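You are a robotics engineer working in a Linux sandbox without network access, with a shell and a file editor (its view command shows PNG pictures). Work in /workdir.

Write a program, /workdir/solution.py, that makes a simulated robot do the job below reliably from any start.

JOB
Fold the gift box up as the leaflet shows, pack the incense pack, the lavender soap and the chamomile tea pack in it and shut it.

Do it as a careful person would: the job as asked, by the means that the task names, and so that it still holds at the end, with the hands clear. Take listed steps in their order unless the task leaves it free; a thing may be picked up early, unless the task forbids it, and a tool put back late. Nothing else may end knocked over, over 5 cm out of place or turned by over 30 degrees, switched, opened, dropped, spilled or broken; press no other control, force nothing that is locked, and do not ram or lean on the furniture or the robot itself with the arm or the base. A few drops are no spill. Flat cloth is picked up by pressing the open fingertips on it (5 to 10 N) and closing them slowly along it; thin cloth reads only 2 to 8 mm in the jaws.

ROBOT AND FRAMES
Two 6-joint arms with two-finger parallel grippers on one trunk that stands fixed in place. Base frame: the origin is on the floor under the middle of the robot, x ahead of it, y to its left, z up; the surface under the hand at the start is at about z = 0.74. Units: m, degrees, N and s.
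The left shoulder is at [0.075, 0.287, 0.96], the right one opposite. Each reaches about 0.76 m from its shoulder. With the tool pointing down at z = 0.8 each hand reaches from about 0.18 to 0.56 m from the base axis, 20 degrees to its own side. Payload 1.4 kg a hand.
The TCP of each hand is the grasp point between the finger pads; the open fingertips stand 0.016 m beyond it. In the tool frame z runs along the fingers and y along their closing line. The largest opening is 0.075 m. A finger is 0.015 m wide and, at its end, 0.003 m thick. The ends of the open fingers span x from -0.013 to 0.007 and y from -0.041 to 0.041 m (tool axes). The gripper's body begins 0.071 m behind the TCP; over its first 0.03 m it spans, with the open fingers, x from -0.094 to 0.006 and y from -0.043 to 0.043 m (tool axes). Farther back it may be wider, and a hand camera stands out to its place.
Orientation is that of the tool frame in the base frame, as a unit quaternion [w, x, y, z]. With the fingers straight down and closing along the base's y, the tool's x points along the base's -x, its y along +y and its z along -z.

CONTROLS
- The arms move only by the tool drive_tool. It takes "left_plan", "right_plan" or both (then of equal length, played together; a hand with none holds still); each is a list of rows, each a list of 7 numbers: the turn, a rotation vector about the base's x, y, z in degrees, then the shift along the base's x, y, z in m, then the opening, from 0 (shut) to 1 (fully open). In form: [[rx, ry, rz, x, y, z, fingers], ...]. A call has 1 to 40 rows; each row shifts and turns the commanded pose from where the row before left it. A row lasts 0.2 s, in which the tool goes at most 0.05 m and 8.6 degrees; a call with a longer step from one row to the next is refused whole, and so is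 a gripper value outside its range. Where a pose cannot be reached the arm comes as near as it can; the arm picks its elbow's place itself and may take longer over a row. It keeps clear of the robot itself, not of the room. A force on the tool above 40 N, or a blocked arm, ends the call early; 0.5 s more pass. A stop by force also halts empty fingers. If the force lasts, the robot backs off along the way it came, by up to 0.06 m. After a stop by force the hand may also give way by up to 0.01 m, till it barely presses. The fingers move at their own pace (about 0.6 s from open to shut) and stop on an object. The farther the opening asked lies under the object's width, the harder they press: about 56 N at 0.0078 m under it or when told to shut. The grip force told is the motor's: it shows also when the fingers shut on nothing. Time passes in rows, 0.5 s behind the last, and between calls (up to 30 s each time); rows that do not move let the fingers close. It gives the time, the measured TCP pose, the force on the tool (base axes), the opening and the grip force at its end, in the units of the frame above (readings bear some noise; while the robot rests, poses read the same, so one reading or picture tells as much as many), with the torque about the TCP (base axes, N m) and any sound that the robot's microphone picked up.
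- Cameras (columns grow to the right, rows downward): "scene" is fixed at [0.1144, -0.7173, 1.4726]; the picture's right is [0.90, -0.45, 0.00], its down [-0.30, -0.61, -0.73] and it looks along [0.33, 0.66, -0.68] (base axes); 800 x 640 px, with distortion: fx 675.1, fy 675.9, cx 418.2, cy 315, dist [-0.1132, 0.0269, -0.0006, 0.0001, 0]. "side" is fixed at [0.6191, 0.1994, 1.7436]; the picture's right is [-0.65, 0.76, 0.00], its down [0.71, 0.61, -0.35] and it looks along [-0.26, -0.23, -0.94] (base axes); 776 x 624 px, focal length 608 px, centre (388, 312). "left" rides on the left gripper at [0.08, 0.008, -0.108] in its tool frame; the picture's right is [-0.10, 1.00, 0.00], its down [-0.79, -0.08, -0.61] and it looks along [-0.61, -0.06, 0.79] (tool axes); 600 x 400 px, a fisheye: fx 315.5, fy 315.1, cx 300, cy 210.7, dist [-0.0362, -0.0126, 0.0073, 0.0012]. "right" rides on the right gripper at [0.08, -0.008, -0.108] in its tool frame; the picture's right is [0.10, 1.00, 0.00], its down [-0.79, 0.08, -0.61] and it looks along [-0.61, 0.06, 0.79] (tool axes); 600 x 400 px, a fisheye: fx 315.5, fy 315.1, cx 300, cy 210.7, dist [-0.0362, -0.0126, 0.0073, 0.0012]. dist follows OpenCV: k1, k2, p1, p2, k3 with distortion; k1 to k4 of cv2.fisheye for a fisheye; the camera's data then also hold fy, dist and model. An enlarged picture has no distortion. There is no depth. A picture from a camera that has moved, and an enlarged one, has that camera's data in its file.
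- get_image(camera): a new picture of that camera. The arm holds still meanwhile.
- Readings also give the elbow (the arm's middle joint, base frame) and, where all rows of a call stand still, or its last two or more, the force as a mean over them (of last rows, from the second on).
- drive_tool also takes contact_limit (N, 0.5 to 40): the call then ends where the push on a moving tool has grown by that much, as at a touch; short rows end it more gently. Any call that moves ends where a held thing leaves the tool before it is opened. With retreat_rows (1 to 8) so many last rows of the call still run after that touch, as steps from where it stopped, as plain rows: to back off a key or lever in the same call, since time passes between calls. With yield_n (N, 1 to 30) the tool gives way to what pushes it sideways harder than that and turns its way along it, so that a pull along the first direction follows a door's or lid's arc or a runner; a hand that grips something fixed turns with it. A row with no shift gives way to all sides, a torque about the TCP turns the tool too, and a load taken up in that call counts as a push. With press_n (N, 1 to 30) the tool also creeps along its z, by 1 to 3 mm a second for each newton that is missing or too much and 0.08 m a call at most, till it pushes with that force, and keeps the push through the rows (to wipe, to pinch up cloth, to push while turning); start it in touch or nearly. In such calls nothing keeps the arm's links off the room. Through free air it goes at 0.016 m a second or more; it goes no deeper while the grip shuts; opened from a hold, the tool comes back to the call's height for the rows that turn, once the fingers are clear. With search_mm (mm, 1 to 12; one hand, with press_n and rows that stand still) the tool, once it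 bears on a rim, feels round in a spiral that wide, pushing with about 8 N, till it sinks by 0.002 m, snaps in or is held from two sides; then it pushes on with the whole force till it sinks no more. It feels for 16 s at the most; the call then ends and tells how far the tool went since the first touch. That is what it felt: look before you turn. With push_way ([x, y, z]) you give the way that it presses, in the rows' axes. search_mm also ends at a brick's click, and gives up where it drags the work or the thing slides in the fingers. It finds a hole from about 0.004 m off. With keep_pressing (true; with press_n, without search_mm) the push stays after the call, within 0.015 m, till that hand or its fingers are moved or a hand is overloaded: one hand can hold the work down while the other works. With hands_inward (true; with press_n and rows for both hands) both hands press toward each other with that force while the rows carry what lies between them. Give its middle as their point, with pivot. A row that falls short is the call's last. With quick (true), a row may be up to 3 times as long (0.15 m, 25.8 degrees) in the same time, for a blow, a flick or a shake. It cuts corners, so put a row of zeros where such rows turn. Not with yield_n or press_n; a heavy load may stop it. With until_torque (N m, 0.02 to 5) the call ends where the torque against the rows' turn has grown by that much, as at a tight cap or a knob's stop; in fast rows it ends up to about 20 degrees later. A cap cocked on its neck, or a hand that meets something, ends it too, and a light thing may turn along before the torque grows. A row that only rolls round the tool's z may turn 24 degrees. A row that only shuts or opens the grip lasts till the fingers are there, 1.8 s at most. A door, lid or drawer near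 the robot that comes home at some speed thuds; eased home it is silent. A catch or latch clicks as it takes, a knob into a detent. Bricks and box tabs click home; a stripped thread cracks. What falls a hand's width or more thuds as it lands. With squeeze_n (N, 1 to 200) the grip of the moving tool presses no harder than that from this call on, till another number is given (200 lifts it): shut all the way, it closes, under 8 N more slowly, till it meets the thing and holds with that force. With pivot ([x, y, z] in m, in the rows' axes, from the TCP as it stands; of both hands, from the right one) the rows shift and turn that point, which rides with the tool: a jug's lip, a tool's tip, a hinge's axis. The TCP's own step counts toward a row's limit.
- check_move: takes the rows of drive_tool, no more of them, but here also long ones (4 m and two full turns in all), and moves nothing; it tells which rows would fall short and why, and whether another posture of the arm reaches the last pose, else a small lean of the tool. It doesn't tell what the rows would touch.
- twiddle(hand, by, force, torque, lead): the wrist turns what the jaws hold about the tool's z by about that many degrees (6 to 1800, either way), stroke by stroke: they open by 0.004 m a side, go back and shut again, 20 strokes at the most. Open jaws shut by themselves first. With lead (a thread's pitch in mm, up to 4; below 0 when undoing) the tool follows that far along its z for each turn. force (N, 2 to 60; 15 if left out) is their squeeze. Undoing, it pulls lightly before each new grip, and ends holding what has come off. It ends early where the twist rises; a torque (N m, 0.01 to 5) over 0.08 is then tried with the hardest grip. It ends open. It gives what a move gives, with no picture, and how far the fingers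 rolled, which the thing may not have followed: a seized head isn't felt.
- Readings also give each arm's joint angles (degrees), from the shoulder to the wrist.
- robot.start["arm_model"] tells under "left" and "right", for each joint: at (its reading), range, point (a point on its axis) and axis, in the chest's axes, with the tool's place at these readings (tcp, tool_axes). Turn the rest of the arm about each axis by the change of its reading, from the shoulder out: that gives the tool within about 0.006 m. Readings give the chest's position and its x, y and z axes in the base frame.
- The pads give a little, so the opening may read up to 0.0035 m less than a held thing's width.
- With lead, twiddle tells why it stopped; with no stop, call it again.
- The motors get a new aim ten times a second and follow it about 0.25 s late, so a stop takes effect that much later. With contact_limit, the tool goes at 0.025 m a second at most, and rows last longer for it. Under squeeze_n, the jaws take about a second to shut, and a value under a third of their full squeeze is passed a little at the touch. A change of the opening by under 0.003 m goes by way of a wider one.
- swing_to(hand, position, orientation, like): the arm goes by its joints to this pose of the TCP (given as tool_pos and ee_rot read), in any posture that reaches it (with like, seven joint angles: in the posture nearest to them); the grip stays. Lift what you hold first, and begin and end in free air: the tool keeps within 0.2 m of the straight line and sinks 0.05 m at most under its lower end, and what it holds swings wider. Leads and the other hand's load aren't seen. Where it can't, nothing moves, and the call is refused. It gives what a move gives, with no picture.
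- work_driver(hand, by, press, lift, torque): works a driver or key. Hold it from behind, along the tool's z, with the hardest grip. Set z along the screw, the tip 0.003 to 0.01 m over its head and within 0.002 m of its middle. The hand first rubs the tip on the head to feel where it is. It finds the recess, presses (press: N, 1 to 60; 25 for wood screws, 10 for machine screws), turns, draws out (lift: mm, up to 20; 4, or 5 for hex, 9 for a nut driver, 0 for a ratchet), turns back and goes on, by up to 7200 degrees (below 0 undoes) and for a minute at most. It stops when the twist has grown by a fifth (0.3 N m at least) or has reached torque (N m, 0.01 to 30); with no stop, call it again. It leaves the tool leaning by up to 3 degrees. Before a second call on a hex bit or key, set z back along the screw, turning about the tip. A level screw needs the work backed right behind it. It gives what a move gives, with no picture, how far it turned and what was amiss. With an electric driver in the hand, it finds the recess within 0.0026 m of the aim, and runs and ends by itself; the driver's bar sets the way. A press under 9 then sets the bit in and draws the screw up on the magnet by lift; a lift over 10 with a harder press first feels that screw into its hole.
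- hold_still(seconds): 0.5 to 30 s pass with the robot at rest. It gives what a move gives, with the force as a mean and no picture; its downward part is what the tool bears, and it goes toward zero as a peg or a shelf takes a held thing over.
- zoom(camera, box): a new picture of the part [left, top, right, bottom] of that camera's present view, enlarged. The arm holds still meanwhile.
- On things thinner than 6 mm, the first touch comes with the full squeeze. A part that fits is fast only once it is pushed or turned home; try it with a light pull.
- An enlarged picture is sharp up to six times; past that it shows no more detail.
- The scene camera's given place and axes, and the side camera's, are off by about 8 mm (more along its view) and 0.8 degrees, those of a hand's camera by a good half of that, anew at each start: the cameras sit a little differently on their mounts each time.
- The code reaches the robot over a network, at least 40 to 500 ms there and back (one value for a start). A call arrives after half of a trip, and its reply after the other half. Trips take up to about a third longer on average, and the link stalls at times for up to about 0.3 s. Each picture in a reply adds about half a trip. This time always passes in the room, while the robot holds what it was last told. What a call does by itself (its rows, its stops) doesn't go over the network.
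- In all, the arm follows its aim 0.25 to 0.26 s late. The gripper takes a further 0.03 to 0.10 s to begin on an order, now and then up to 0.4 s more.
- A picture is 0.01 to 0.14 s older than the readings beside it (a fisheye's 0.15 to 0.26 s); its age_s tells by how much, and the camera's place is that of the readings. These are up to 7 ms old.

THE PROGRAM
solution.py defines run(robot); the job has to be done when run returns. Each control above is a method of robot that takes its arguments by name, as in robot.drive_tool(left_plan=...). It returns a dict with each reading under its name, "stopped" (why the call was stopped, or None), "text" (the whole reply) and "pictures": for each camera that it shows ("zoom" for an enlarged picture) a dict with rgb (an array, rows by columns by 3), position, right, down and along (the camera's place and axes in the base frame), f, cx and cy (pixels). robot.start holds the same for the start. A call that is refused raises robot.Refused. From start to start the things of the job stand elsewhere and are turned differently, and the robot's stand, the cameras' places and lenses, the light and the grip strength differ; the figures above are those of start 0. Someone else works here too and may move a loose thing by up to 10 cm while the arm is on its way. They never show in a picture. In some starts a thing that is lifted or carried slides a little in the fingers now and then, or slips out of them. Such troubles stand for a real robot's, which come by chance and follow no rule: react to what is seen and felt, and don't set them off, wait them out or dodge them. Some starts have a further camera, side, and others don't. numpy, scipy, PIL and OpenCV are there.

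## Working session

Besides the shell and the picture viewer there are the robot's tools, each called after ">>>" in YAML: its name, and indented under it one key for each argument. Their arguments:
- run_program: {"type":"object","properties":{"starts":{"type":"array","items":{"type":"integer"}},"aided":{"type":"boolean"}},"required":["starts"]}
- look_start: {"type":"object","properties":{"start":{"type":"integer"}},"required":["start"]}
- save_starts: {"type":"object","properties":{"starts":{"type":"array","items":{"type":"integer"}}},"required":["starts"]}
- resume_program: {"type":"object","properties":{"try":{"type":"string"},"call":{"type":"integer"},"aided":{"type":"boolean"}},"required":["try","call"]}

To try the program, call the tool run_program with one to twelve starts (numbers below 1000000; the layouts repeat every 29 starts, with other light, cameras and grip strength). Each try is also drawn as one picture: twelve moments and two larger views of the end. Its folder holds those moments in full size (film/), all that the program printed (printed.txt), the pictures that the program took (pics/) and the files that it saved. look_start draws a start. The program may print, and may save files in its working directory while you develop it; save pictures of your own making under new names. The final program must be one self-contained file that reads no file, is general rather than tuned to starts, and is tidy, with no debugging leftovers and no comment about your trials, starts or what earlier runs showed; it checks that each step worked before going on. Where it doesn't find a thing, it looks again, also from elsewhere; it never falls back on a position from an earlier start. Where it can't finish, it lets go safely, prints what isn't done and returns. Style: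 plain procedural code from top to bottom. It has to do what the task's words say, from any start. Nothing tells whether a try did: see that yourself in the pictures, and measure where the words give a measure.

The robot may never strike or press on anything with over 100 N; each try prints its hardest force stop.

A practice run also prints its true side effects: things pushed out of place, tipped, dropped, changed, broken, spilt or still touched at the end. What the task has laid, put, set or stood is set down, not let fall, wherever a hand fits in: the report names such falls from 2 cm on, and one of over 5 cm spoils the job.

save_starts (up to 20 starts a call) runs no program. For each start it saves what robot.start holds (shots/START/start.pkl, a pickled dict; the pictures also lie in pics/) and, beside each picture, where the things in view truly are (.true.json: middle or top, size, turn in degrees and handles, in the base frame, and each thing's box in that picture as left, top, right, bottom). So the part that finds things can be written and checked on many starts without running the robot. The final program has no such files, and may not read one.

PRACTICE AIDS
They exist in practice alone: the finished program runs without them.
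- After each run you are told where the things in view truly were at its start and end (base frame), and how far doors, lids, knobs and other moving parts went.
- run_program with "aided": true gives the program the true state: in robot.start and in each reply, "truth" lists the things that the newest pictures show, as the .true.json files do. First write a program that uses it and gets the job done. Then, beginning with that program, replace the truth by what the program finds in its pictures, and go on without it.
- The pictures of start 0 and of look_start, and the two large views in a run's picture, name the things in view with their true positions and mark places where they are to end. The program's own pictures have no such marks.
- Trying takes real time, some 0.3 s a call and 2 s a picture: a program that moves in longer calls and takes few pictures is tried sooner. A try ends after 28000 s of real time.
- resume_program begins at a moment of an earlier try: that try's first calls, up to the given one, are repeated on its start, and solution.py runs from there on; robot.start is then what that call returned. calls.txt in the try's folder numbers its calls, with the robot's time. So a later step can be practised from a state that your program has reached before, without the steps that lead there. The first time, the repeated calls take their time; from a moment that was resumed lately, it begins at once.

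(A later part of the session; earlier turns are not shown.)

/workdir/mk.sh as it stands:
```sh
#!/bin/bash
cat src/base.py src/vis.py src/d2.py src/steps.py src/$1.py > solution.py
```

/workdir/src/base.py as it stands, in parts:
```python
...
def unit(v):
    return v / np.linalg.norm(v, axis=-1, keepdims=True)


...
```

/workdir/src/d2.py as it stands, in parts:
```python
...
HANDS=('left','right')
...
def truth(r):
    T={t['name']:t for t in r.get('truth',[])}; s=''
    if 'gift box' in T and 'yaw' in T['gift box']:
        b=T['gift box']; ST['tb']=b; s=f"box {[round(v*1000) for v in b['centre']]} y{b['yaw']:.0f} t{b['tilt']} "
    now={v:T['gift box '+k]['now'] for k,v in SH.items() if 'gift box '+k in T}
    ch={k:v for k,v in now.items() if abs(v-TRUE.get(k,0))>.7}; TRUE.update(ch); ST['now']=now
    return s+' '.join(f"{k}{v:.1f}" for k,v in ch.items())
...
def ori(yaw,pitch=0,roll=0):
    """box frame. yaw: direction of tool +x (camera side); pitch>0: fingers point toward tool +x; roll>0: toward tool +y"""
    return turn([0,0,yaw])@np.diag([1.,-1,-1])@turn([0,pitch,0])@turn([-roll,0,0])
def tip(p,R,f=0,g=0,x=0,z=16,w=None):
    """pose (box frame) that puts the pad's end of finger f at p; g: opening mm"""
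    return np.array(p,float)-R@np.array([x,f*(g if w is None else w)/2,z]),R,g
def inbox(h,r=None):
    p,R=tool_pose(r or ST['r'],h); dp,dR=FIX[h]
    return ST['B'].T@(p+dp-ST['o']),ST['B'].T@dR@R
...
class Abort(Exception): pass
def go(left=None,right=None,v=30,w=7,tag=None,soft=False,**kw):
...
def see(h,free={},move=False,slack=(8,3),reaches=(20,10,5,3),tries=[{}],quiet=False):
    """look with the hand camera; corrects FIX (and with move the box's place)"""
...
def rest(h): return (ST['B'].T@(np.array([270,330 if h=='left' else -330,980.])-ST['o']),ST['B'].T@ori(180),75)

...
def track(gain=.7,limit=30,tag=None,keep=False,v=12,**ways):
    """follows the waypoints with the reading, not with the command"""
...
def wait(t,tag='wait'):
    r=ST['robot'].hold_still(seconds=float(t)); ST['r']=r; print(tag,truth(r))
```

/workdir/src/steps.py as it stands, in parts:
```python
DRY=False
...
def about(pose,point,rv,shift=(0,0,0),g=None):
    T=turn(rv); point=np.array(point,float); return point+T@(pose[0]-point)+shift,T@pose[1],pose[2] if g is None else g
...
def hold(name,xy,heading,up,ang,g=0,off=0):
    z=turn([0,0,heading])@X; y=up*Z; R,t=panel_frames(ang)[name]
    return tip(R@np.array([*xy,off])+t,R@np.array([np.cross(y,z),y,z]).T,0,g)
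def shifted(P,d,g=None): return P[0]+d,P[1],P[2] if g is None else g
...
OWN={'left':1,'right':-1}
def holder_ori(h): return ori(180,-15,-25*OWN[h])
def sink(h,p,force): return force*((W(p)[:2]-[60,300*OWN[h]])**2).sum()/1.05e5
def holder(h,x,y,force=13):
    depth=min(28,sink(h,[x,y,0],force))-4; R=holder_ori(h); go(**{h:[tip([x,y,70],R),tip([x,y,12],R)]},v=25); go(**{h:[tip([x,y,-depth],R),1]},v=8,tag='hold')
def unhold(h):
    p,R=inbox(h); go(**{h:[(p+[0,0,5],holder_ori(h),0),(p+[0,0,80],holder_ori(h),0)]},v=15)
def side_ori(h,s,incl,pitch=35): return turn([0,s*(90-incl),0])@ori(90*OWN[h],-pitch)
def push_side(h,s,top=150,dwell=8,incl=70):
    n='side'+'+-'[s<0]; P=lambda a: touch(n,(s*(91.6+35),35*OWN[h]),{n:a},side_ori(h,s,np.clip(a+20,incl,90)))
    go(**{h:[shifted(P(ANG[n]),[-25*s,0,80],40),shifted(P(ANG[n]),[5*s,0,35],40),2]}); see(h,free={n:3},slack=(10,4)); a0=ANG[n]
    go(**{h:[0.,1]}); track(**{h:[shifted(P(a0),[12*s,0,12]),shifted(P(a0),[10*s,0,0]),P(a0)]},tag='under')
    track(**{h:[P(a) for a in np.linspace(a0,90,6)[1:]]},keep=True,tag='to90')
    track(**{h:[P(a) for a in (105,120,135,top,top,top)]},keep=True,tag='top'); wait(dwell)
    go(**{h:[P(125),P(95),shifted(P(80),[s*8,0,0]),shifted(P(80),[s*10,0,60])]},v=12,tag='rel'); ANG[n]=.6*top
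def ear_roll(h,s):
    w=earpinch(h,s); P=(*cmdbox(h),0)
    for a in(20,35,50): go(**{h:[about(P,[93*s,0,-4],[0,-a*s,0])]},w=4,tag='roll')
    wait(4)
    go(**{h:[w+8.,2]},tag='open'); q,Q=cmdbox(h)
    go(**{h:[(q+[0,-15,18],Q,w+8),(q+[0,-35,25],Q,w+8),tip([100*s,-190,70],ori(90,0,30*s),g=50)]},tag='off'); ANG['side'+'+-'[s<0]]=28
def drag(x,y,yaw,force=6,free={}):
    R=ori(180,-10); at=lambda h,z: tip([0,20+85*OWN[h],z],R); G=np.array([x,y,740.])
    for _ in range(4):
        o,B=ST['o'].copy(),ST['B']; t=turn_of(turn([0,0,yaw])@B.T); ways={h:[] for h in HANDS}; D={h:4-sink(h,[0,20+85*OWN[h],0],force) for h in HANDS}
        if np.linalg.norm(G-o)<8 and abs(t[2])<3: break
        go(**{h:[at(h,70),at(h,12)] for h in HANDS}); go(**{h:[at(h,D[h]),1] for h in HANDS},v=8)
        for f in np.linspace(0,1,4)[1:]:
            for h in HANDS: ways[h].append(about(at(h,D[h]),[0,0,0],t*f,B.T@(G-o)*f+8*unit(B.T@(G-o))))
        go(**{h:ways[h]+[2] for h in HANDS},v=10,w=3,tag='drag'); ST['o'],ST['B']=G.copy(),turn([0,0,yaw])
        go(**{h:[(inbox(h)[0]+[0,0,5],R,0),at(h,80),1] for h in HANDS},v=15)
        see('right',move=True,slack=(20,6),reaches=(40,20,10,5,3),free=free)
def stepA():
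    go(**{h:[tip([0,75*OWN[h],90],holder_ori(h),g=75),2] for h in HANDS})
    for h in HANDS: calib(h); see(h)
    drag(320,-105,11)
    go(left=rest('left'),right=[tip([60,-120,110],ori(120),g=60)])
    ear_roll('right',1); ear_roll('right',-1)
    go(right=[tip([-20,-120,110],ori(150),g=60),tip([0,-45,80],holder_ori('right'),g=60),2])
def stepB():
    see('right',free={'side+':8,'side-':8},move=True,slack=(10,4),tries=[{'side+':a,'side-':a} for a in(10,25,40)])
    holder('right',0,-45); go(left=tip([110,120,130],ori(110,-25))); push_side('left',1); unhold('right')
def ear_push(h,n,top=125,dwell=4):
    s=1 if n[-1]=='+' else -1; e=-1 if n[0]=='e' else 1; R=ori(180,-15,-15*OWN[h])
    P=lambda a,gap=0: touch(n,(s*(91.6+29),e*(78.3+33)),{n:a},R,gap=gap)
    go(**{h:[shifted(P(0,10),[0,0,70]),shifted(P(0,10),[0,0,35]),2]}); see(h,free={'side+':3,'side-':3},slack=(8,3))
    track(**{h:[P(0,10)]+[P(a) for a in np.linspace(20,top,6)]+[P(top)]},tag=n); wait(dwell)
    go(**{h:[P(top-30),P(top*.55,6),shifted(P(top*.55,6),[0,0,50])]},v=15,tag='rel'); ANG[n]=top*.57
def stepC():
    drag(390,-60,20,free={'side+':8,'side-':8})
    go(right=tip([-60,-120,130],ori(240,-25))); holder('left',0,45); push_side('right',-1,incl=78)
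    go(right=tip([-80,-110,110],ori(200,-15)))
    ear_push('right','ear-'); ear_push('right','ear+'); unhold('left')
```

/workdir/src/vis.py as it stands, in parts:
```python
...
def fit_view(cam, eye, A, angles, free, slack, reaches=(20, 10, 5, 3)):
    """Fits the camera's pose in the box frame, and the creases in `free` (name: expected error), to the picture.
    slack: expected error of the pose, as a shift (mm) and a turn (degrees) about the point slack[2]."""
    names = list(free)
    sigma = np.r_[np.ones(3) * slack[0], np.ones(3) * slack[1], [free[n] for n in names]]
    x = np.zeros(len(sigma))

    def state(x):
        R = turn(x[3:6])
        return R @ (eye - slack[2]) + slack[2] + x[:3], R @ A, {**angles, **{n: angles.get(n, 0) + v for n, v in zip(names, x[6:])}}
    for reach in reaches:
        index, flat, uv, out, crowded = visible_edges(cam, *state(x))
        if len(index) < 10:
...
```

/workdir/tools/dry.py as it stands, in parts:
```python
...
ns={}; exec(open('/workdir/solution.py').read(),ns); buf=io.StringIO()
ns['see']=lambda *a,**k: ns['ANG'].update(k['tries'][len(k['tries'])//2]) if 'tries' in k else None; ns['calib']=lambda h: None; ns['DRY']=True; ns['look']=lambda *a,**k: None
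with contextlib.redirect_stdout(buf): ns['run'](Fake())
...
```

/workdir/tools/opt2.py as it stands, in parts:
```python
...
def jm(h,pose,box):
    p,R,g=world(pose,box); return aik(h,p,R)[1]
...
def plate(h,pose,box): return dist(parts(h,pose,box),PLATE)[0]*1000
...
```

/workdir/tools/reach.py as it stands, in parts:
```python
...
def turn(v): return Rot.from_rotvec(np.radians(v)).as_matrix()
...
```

```bash
cd /workdir; cat > w/r9.py <<'E'
exec(open('/workdir/tools/opt2.py').read())
def sp(h,s,a,pit,r=21,g=0): return hold('side'+'+-'[s<0],(s*(91.6+r),35*OWN[h]),(180+pit*OWN[h] if s>0 else -pit*OWN[h]),-s*OWN[h]*(1 if s>0 else 1)*(1 if (s>0)==(h=='left') else 1),{'side'+'+-'[s<0]:a},g)
def sp(h,s,a,pit,r=21,g=0):
    c,n=np.cos(np.radians(a)),np.sin(np.radians(a)); return tip([s*(91.6+r*c),35*OWN[h],1.4+r*n],side_ori(h,s,a,pit),0,g)
def ap(h,s,pit,z=5): return tip([s*141,35*OWN[h],z],side_ori(h,s,80,pit),0,50)
def apx(h,s,pit,z=5):
    R=side_ori(h,s,80,pit); return tip([s*141,35*OWN[h],z],R,np.sign(s*R[0,1]),50)
for b in [(320,-105,11),(340,-90,8),(360,-70,5),(370,-50,0),(370,-30,-5),(380,-60,5),(380,-30,0),(380,0,0),(360,-40,-8)]:
    o=f'{str(b):16}'
    for h,s in(('left',1),('right',1),('right',-1),('left',-1)):
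        A=apx(h,s,25); T=sp(h,s,150,25); o+=f" | {h[0]}{s:+d} ap {jm(h,A,b):3.0f}/{jm(h,apx(h,s,25,60),b):3.0f}/{plate(h,A,b):3.0f} top {jm(h,T,b):3.0f}/{plate(h,T,b):3.0f}"
    print(o)
E
python3 w/r9.py
```

```text
(320, -105, 11)  | l+1 ap  41/ 37/ 60 top  44/ -4 | r+1 ap  33/ 24/ 60 top  -7/ -6 | r-1 ap   8/ 15/-20 top  -1/ 60 | l-1 ap  60/ 63/-26 top  26/ 59
(340, -90, 8)    | l+1 ap  31/ 26/ 60 top  38/ 11 | r+1 ap  31/ 22/ 60 top  -1/  8 | r-1 ap  13/ 19/ -0 top  -5/ 60 | l-1 ap  55/ 58/ -3 top  16/ 60
(360, -70, 5)    | l+1 ap  20/ 13/ 60 top  33/ 25 | r+1 ap  29/ 20/ 60 top   6/ 20 | r-1 ap  20/ 24/ 20 top  -8/ 60 | l-1 ap  50/ 53/ 20 top  -1/ 60
(370, -50, 0)    | l+1 ap   5/-14/ 60 top  28/ 28 | r+1 ap  31/ 22/ 60 top  11/ 29 | r-1 ap  25/ 29/ 25 top  -7/ 60 | l-1 ap  45/ 48/ 25 top -21/ 60
(370, -30, -5)   | l+1 ap -10/-19/ 60 top  23/ 35 | r+1 ap  36/ 27/ 60 top  16/ 21 | r-1 ap  30/ 34/ 26 top  -0/ 60 | l-1 ap  39/ 42/ 23 top -32/ 60
(380, -60, 5)    | l+1 ap   7/-13/ 60 top  33/ 41 | r+1 ap  22/ 13/ 60 top  11/ 38 | r-1 ap  25/ 29/ 31 top -16/ 60 | l-1 ap  50/ 53/ 36 top -13/ 60
(380, -30, 0)    | l+1 ap   4/-14/ 60 top  26/ 42 | r+1 ap  26/ 18/ 60 top  16/ 30 | r-1 ap  30/ 34/ 32 top -11/ 60 | l-1 ap  42/ 45/ 32 top -23/ 60
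(380, 0, 0)      | l+1 ap  18/ 10/ 60 top  21/ 34 | r+1 ap  18/ 10/ 60 top  21/ 34 | r-1 ap  36/ 39/ 32 top -14/ 60 | l-1 ap  36/ 39/ 32 top -14/ 60
(360, -40, -8)   | l+1 ap -16/-23/ 60 top  23/ 34 | r+1 ap  42/ 33/ 60 top  14/ 13 | r-1 ap  28/ 32/ 17 top   7/ 60 | l-1 ap  39/ 42/ 20 top -36/ 60
```

```bash
cd /workdir; python3 - <<'E'
s=open('src/vis.py').read()
s=s.replace("sigma = np.r_[np.ones(3) * slack[0], np.ones(3) * slack[1], [free[n] for n in names]]","sigma = np.r_[slack[0], slack[0], min(slack[0], 3), min(slack[1], 2), min(slack[1], 2), slack[1], [free[n] for n in names]]")
open('src/vis.py','w').write(s)
s=open('src/steps.py').read()
a=s.index('def push_side('); b=s.index('def ear_roll')
s=s[:a]+'''def on_side(h,s,a,r,g=0,dz=0,y=35):
    return tip([s*(91.6+r*np.cos(np.radians(a))),y*OWN[h],1.4+r*np.sin(np.radians(a))+dz],side_ori(h,s,a,25),0,g)
def pinch_side(h,s,y=35):
    n='side'+'+-'[s<0]; a=np.radians(ANG[n]); ex,ez=48*np.cos(a),48*np.sin(a)+1.4; z0=max(6,ez-29); xi=(z0-2.8)/np.tan(a); g=min(75,abs(ex-xi)+26)
    R=side_ori(h,s,90,25); P=lambda x,z,g: tip([s*(91.6+x),y*OWN[h],z],R,0,g); xc=(ex+xi)/2; z1=z0+49.4-ez
    go(**{h:[P(xc,60,g),P(xc,z0+8,g),1]},v=15); track(**{h:[P(xc,z0,g)]*2})
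    go(**{h:[P(xc*(1-f)-3*f,z0+(z1-z0)*f,max(1,(g-26)*(1-f))) for f in np.linspace(0,1,6)]+[0.,3]},tag='vpinch')
    w=ST['r'][h+'_grip_width']*1000
    if not DRY and not 1<w<5: raise Abort()
    return z1-1.4
def fold_side(h,s,goal):
    n='side'+'+-'[s<0]
    for k in range(4):
        go(**{h:[shifted(on_side(h,s,90,75,60),[5*s,0,0]),2]})
        see(h,free={'side+':3,'side-':3,n:8},move=True,slack=(12,4),tries=[{n:ANG[n]+d} for d in(-12,0,12)])
        if ANG[n]>82: return
        top=110 if ANG[n]<45 else 150
        r=pinch_side(h,s); ST['o'][:2]=goal[:2]; ST['B']=turn([0,0,goal[2]]); dz=-sink(h,[s*90,0,0],4)
        go(**{h:[on_side(h,s,90,r,0,4),1,on_side(h,s,90,r,0,dz),2]},v=10,w=3,tag='set'); q,Q=inbox(h); r=(q+16*Q[:,2])[2]-1.4 if not DRY else r
        go(**{h:[on_side(h,s,a,r,0,dz) for a in np.linspace(90,top,7)[1:]]+[2]},w=5,tag=f'to{top}'); wait(3 if top<150 else 10)
        a=max(.6*top,78)
        go(**{h:[on_side(h,s,b,r,0,dz/2) for b in np.linspace(top,a,5)[1:]]+[1,50.,2,on_side(h,s,90,60,50)]},w=6,tag='rel'); ANG[n]=.58*top
'''+s[b:]
s=s.replace("for a in(20,35,50): go(**{h:[about(P,[93*s,0,-4],[0,-a*s,0])]},w=4,tag='roll')\n    wait(4)","go(**{h:[about(P,[93*s,0,-4],[0,-a*s,0]) for a in(18,36,54)]},w=4,tag='roll')\n    wait(6)")
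s=s.replace("drag(320,-105,11)","drag(330,-100,11)")
s=s.replace("go(**{h:ways[h]+[2] for h in HANDS},v=10,w=3,tag='drag')","go(**{h:ways[h]+[2] for h in HANDS},v=10,w=3)").replace("*f+8*unit(","*f*1.25+14*unit(").replace("reaches=(40,20,10,5,3),free=free)","reaches=(40,20,10,5,3),free=free,quiet=True); print('dragged',truth(ST['r']))")
s=s.replace("    go(right=[tip([-20,-120,110],ori(150),g=60),tip([0,-45,80],holder_ori('right'),g=60),2])\n","    go(right=[tip([-20,-200,130],ori(150),g=60),rest('right')])\n")
a=s.index('def stepB('); b=s.index('def ear_push')
s=s[:a]+'''def stepB():
    go(left=tip([60,120,130],ori(120,-15),g=60)); fold_side('left',1,(352,-100,12))
    go(left=shifted(on_side('left',1,90,110,60),[-60,0,0])); fold_side('left',-1,(335,-100,12))
'''+s[b:]
s=s[:s.index('def stepC')]
s=s.replace("track(**{h:[P(0,10)]+[P(a) for a in np.linspace(20,top,6)]+[P(top)]},tag=n)","track(**{h:[P(0,10)]+[P(a) for a in np.linspace(20,top,6)]},tag=n)")
s+='''def stepC():
    go(left=[tip([0,45,90],holder_ori('left'),g=60),2]); see('left',free={'side+':3,'side-':3},move=True); holder('left',0,45,8)
    go(right=tip([-60,-150,120],ori(180,-15,15)))
    ear_push('right','ear-'); ear_push('right','ear+'); unhold('left')
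    go(left=tip([0,150,120],ori(180,-15,-15)),right=tip([40,-120,120],holder_ori('right')))
    go(right=[tip([0,-20,90],holder_ori('right')),1]); holder('right',0,-20,8)
    ear_push('left','rear-'); ear_push('left','rear+'); unhold('right')
'''
open('src/steps.py','w').write(s)
E
sed -i "s/ns\['ANG'\].update(k\['tries'\]\[len(k\['tries'\])\/\/2\])/ns['ANG'].update(k['tries'][len(k['tries'])\/\/2])/" tools/dry.py
./mk.sh g8; python3 tools/dry.py 5
```

```text
call 42 after set       table 1 ('hand1', 'left', 11)
call 48 after rel       plate 12 ('f-3', 'plate', 'left', 2)
call 55 after wait box  plate 4 ('f-3', 'plate', 'left', 9)
call 62 after set       table 2 ('hand1', 'left', 11)
call 71 after hold      plate -23 ('hand3', 'plate', 'right', 2)
call 72 after hold      plate -18 ('hand3', 'plate', 'right', 0)
call 73 after hold      plate -4 ('hand3', 'plate', 'right', 0)
call 74 after hold      plate 7 ('hand3', 'plate', 'right', 0)
call 77 after hold      plate 10 ('hand3', 'plate', 'right', 0)
call 79 after wait box  plate 12 ('hand3', 'plate', 'right', 2)
call 95 after hold      plate 3 ('hand1', 'plate', 'left', 6)
call 96 after hold      plate -23 ('hand3', 'plate', 'left', 2)
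call 97 after hold      plate -22 ('hand3', 'plate', 'left', 0)
call 98 after hold      plate -21 ('hand3', 'plate', 'left', 0)
call 99 after hold      plate -20 ('hand3', 'plate', 'left', 0)
call 100 after hold      plate -20 ('hand3', 'plate', 'left', 0)
call 101 after hold      plate -19 ('hand3', 'plate', 'left', 0)
call 102 after hold      plate -20 ('hand3', 'plate', 'left', 0)
call 104 after wait box  plate -20 ('hand3', 'plate', 'left', 2)
dry ok 6 t0 
```

```bash
cd /workdir; python3 - <<'E'
s=open('src/steps.py').read()
s=s.replace("def fold_side(h,s,goal):","def place(x,y,yaw): ST['o'][:2]=x,y; ST['B']=turn([0,0,yaw])\ndef fold_side(h,s,goal,end):")
s=s.replace("ST['o'][:2]=goal[:2]; ST['B']=turn([0,0,goal[2]]);","place(*goal);")
s=s.replace("""[1:]]+[1,50.,2,on_side(h,s,90,60,50)]},w=6,tag='rel');""","""[1:]]+[on_side(h,s,a,r,0,3)]},w=6); place(*end)
        go(**{h:[on_side(h,s,a,r,0,3),1,on_side(h,s,a,r,0,-2),1,50.,2,on_side(h,s,90,60,50)]},v=12,w=3,tag='rel');""")
s=s.replace("(352,-100,12))","(352,-100,12),(365,-90,10))").replace("(335,-100,12))","(338,-100,12),(372,-65,5))")
s=s.replace("R=ori(180,-15,-15*OWN[h])\n    P=lambda a,gap=0","R=side_ori(h,s,90,20)\n    P=lambda a,gap=0")
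s=s.replace("go(right=tip([-60,-150,120],ori(180,-15,15)))","go(right=tip([-60,-150,120],ori(230,-15)))").replace("left=tip([0,150,120],ori(180,-15,-15))","left=tip([0,150,120],ori(130,-15))")
open('src/steps.py','w').write(s)
E
./mk.sh g8; python3 tools/dry.py 5
```

```text
call 43 after set       table 1 ('hand1', 'left', 11)
call 57 after wait box  plate 8 ('hand3', 'plate', 'left', 8)
call 65 after set       table 2 ('hand1', 'left', 11)
call 116 after rel       arms 14 ('f-2', 'hand1', 1)
dry ok 6 t0 
```

>>> run_program:
  starts: [5]
  aided: true

```text
start 5: the program ran to its end; ended at 109 s after 54 calls; force stops 0; side effects: none; picture: runs/044_start5/film.png
truly, at the start (base frame, m): gift box middle [0.361, -0.039, 0.741], turned 6.0 degrees; incense pack middle [0.547, -0.284, 0.75], turned -116.0 degrees; gift box inside top [0.361, -0.037, 0.743], turned 6.0 degrees; lavender soap middle [0.608, 0.24, 0.75], turned -173.0 degrees; chamomile tea pack middle [0.499, 0.307, 0.75], turned -33.0 degrees; gift box wall top middle [0.374, -0.172, 0.741], turned to -0.0 degrees (shut 90.0, open 0.0); gift box front wall middle [0.371, -0.144, 0.741], turned to -0.0 degrees (shut 90.0, open 0.0); gift box inner wall middle [0.377, -0.198, 0.741], turned to 0.0 degrees (shut 90.0, open 0.0); gift box left front ear middle [0.257, -0.157, 0.741], turned to -0.0 degrees (shut 90.0, open 0.0); gift box right front ear middle [0.487, -0.135, 0.741], turned to -0.0 degrees (shut 90.0, open 0.0); gift box left side middle [0.246, -0.051, 0.741], turned to 0.0 degrees (shut 90.0, open 0.0); gift box right side middle [0.476, -0.028, 0.741], turned to 0.0 degrees (shut 90.0, open 0.0); gift box back wall middle [0.35, 0.066, 0.741],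 turned to -0.0 degrees (shut 90.0, open 0.0); gift box left back ear middle [0.236, 0.054, 0.741], turned to 0.0 degrees (shut 90.0, open 0.0); gift box right back ear middle [0.465, 0.077, 0.741], turned to 0.0 degrees (shut 90.0, open 0.0); gift box lid flap middle [0.331, 0.262, 0.741], turned to 0.0 degrees (shut 90.0, open 0.0)
truly, at the end (base frame, m): gift box middle [0.304, -0.113, 0.741], turned 12.0 degrees; incense pack middle [0.547, -0.284, 0.75], turned -116.0 degrees; gift box inside top [0.304, -0.111, 0.743], turned 12.0 degrees; lavender soap middle [0.608, 0.24, 0.75], turned -173.0 degrees; chamomile tea pack middle [0.499, 0.307, 0.75], turned -33.0 degrees; gift box right side middle [0.415, -0.09, 0.751], turned to 22.9 degrees (shut 90.0, open 0.0); gift box right back ear middle [0.394, 0.013, 0.751], turned to 0.2 degrees (shut 90.0, open 0.0); gift box back wall middle [0.283, -0.009, 0.742], turned to 0.1 degrees (shut 90.0, open 0.0); gift box right front ear middle [0.437, -0.195, 0.751], turned to 0.9 degrees (shut 90.0, open 0.0); gift box right lid wing middle [0.365, 0.114, 0.742], turned to 0.3 degrees (shut 90.0, open 0.0); gift box front wall middle [0.325, -0.216, 0.742], turned to 0.1 degrees (shut 90.0, open 0.0); gift box lid middle [0.263, 0.09, 0.742], turned to -0.1 degrees (shut 90.0, open 0.0); gift box wall top middle [0.33, -0.243, 0.742], turned to 0.4 degrees (shut 90.0, open 0.0); gift box inner wall middle [0.336, -0.269, 0.742], turned to 0.6 degrees (shut 90.0, open 0.0); gift box left side middle [0.193, -0.135, 0.753], turned to 28.7 degrees (shut 90.0, open 0.0); gift box left front ear middle [0.215, -0.24, 0.753], turned to -0.1 degrees (shut 90.0, open 0.0)
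truly, parts that move: gift box wall top turns from 90 (shut) to 0 (open) degrees: -0 at the start, -0 to 0.5 on the way, 0.4 at the end; gift box front wall turns from 90 (shut) to 0 (open) degrees: -0 at the start, -1.5 to 0.1 on the way, 0.1 at the end; gift box inner wall turns from 90 (shut) to 0 (open) degrees: 0 at the start, 0 to 1 on the way, 0.6 at the end; gift box left front ear turns from 90 (shut) to 0 (open) degrees: -0 at the start, -3.4 to -0 on the way, -0.1 at the end; gift box right front ear turns from 90 (shut) to 0 (open) degrees: -0 at the start, -0 to 1.7 on the way, 0.9 at the end; gift box left side turns from 90 (shut) to 0 (open) degrees: 0 at the start, 0 to 54.1 on the way, 28.7 at the end; gift box right side turns from 90 (shut) to 0 (open) degrees: 0 at the start, 0 to 55 on the way, 22.9 at the end; gift box back wall turns from 90 (shut) to 0 (open) degrees: -0 at the start, -0.5 to 0.4 on the way, 0.1 at the end
mount left [  78.3    6.7 -109.1] 0.46
 see l 129/129 rms0.25 d[1. 1. 1.] t[ 0. -2. -2.]
mount right [  77.5   -5.6 -105.2] 0.53
 see r 157/159 rms0.26 d[ 1. -2.  3.] t[ 2. -2.  5.]
dragged box [341, -89, 742] y8 t0 
dragged box [335, -96, 741] y8 t0 
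down    r e[1 1 8] a1 F[-0 1 4] T[-8 -9 -3] w43.4 g0 tip[ 116 -142  0] | box [335, -96, 741] y8 t0 
pinch   r e[2 1 8] a1 F[-1 0 2] T[-8 -4 0] w31.8 g58 tip[ 116 -142  -0] | box [338, -97, 742] y9 t0 
roll    r e[6 2 8] a3 F[1 1 6] T[ 45 29 -22] w31.7 g57 tip[ 115 -140  19] | box [337, -101, 741] y12 t0 side+54.9 ear+1.7
wait box [337, -101, 741] y12 t0 
open    r e[ 8 3 11] a3 F[0 0 2] T[ 6 11 -6] w39.7 g0 tip[ 117 -139  22] | box [338, -101, 742] y12 t0 side+28.9
off     r e[ 0 1 -1] a0 F[ 1 -0 0] T[4 4 0] w49.8 g0 tip[ 100 -189  69] | box [337, -102, 742] y12 t0 
down    r e[1 1 8] a0 F[-2 -1 14] T[-15 -27 -5] w42.5 g0 tip[-113 -141  1] | box [337, -102, 742] y12 t0 
pinch   r e[1 1 8] a0 F[-2 -1 12] T[-13 -3  2] w32.5 g58 tip[-113 -141  1] | box [336, -103, 742] y12 t0 
roll    r e[-0 1 9] a1 F[-2 -1 3] T[ -4 -14 -3] w32.5 g57 tip[-108 -141  20] | box [341, -102, 743] y11 t0 side-54.1 ear--3.4 front-1.3 inner1.0
wait box [341, -102, 742] y11 t0 
open    r e[-2 1 13] a2 F[-0 -1 3] T[-3 -3 -1] w39.9 g0 tip[-111 -141  24] | box [338, -103, 742] y11 t0 side-29.1 ear--0.1
off     r e[1 0 1] a1 F[ 1 -1 -1] T[-4 1 -2] w50.4 g0 tip[ -99 -190  71] | box [338, -103, 742] y10 t0 
 see l 101/104 rms0.48 d[-6. -0. -2.] t[ 0. -0.  2.] side+31.5(29) side-29.4(29)
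vpinch  l e[ 1 -0 -4] a0 F[ 1 -1 -1] T[-1 0 -4] w0.0 g44 tip[89 35 25] | box [304, -113, 741] y12 t0 side+22.9 ear+0.9 front0.1
ABORT
```

```bash
cd /workdir; ls; wc -l src/*.py tools/*
```

```text
log.pkl
mk.sh
pics
runs
shots
solution.py
src
start0
tools
v
w
run 043: pusher on sides too soft (30 mm lag at 6 N; reached 124; near side missed) -> use pinch-rotate for big creases. Ear push with holder OK (128->74). Drag converges slowly (slips 40%, lag 15 mm). tools/refit.py 043 "[-3]". tools/opt2.py = search helpers using steps.py.
   35 src/arm.py
   90 src/base.py
  129 src/d2.py
   74 src/dev.py
   43 src/e1.py
   20 src/e2.py
   24 src/e3.py
   16 src/e4.py
   24 src/e5.py
   21 src/g1.py
   24 src/g2.py
   28 src/g3.py
   23 src/g4.py
   17 src/g5.py
   17 src/g6.py
   10 src/g7.py
    2 src/g8.py
   39 src/kin.py
  114 src/steps.py
  172 src/vis.py
   37 tools/col.py
   46 tools/dry.py
   38 tools/geo.py
   24 tools/grip.py
    8 tools/lay.py
   18 tools/mont.py
   21 tools/opt.py
   23 tools/opt2.py
   10 tools/reach.py
   16 tools/rect17.py
   18 tools/refit.py
   21 tools/top.py
    4 tools/v.sh
 1206 total
```

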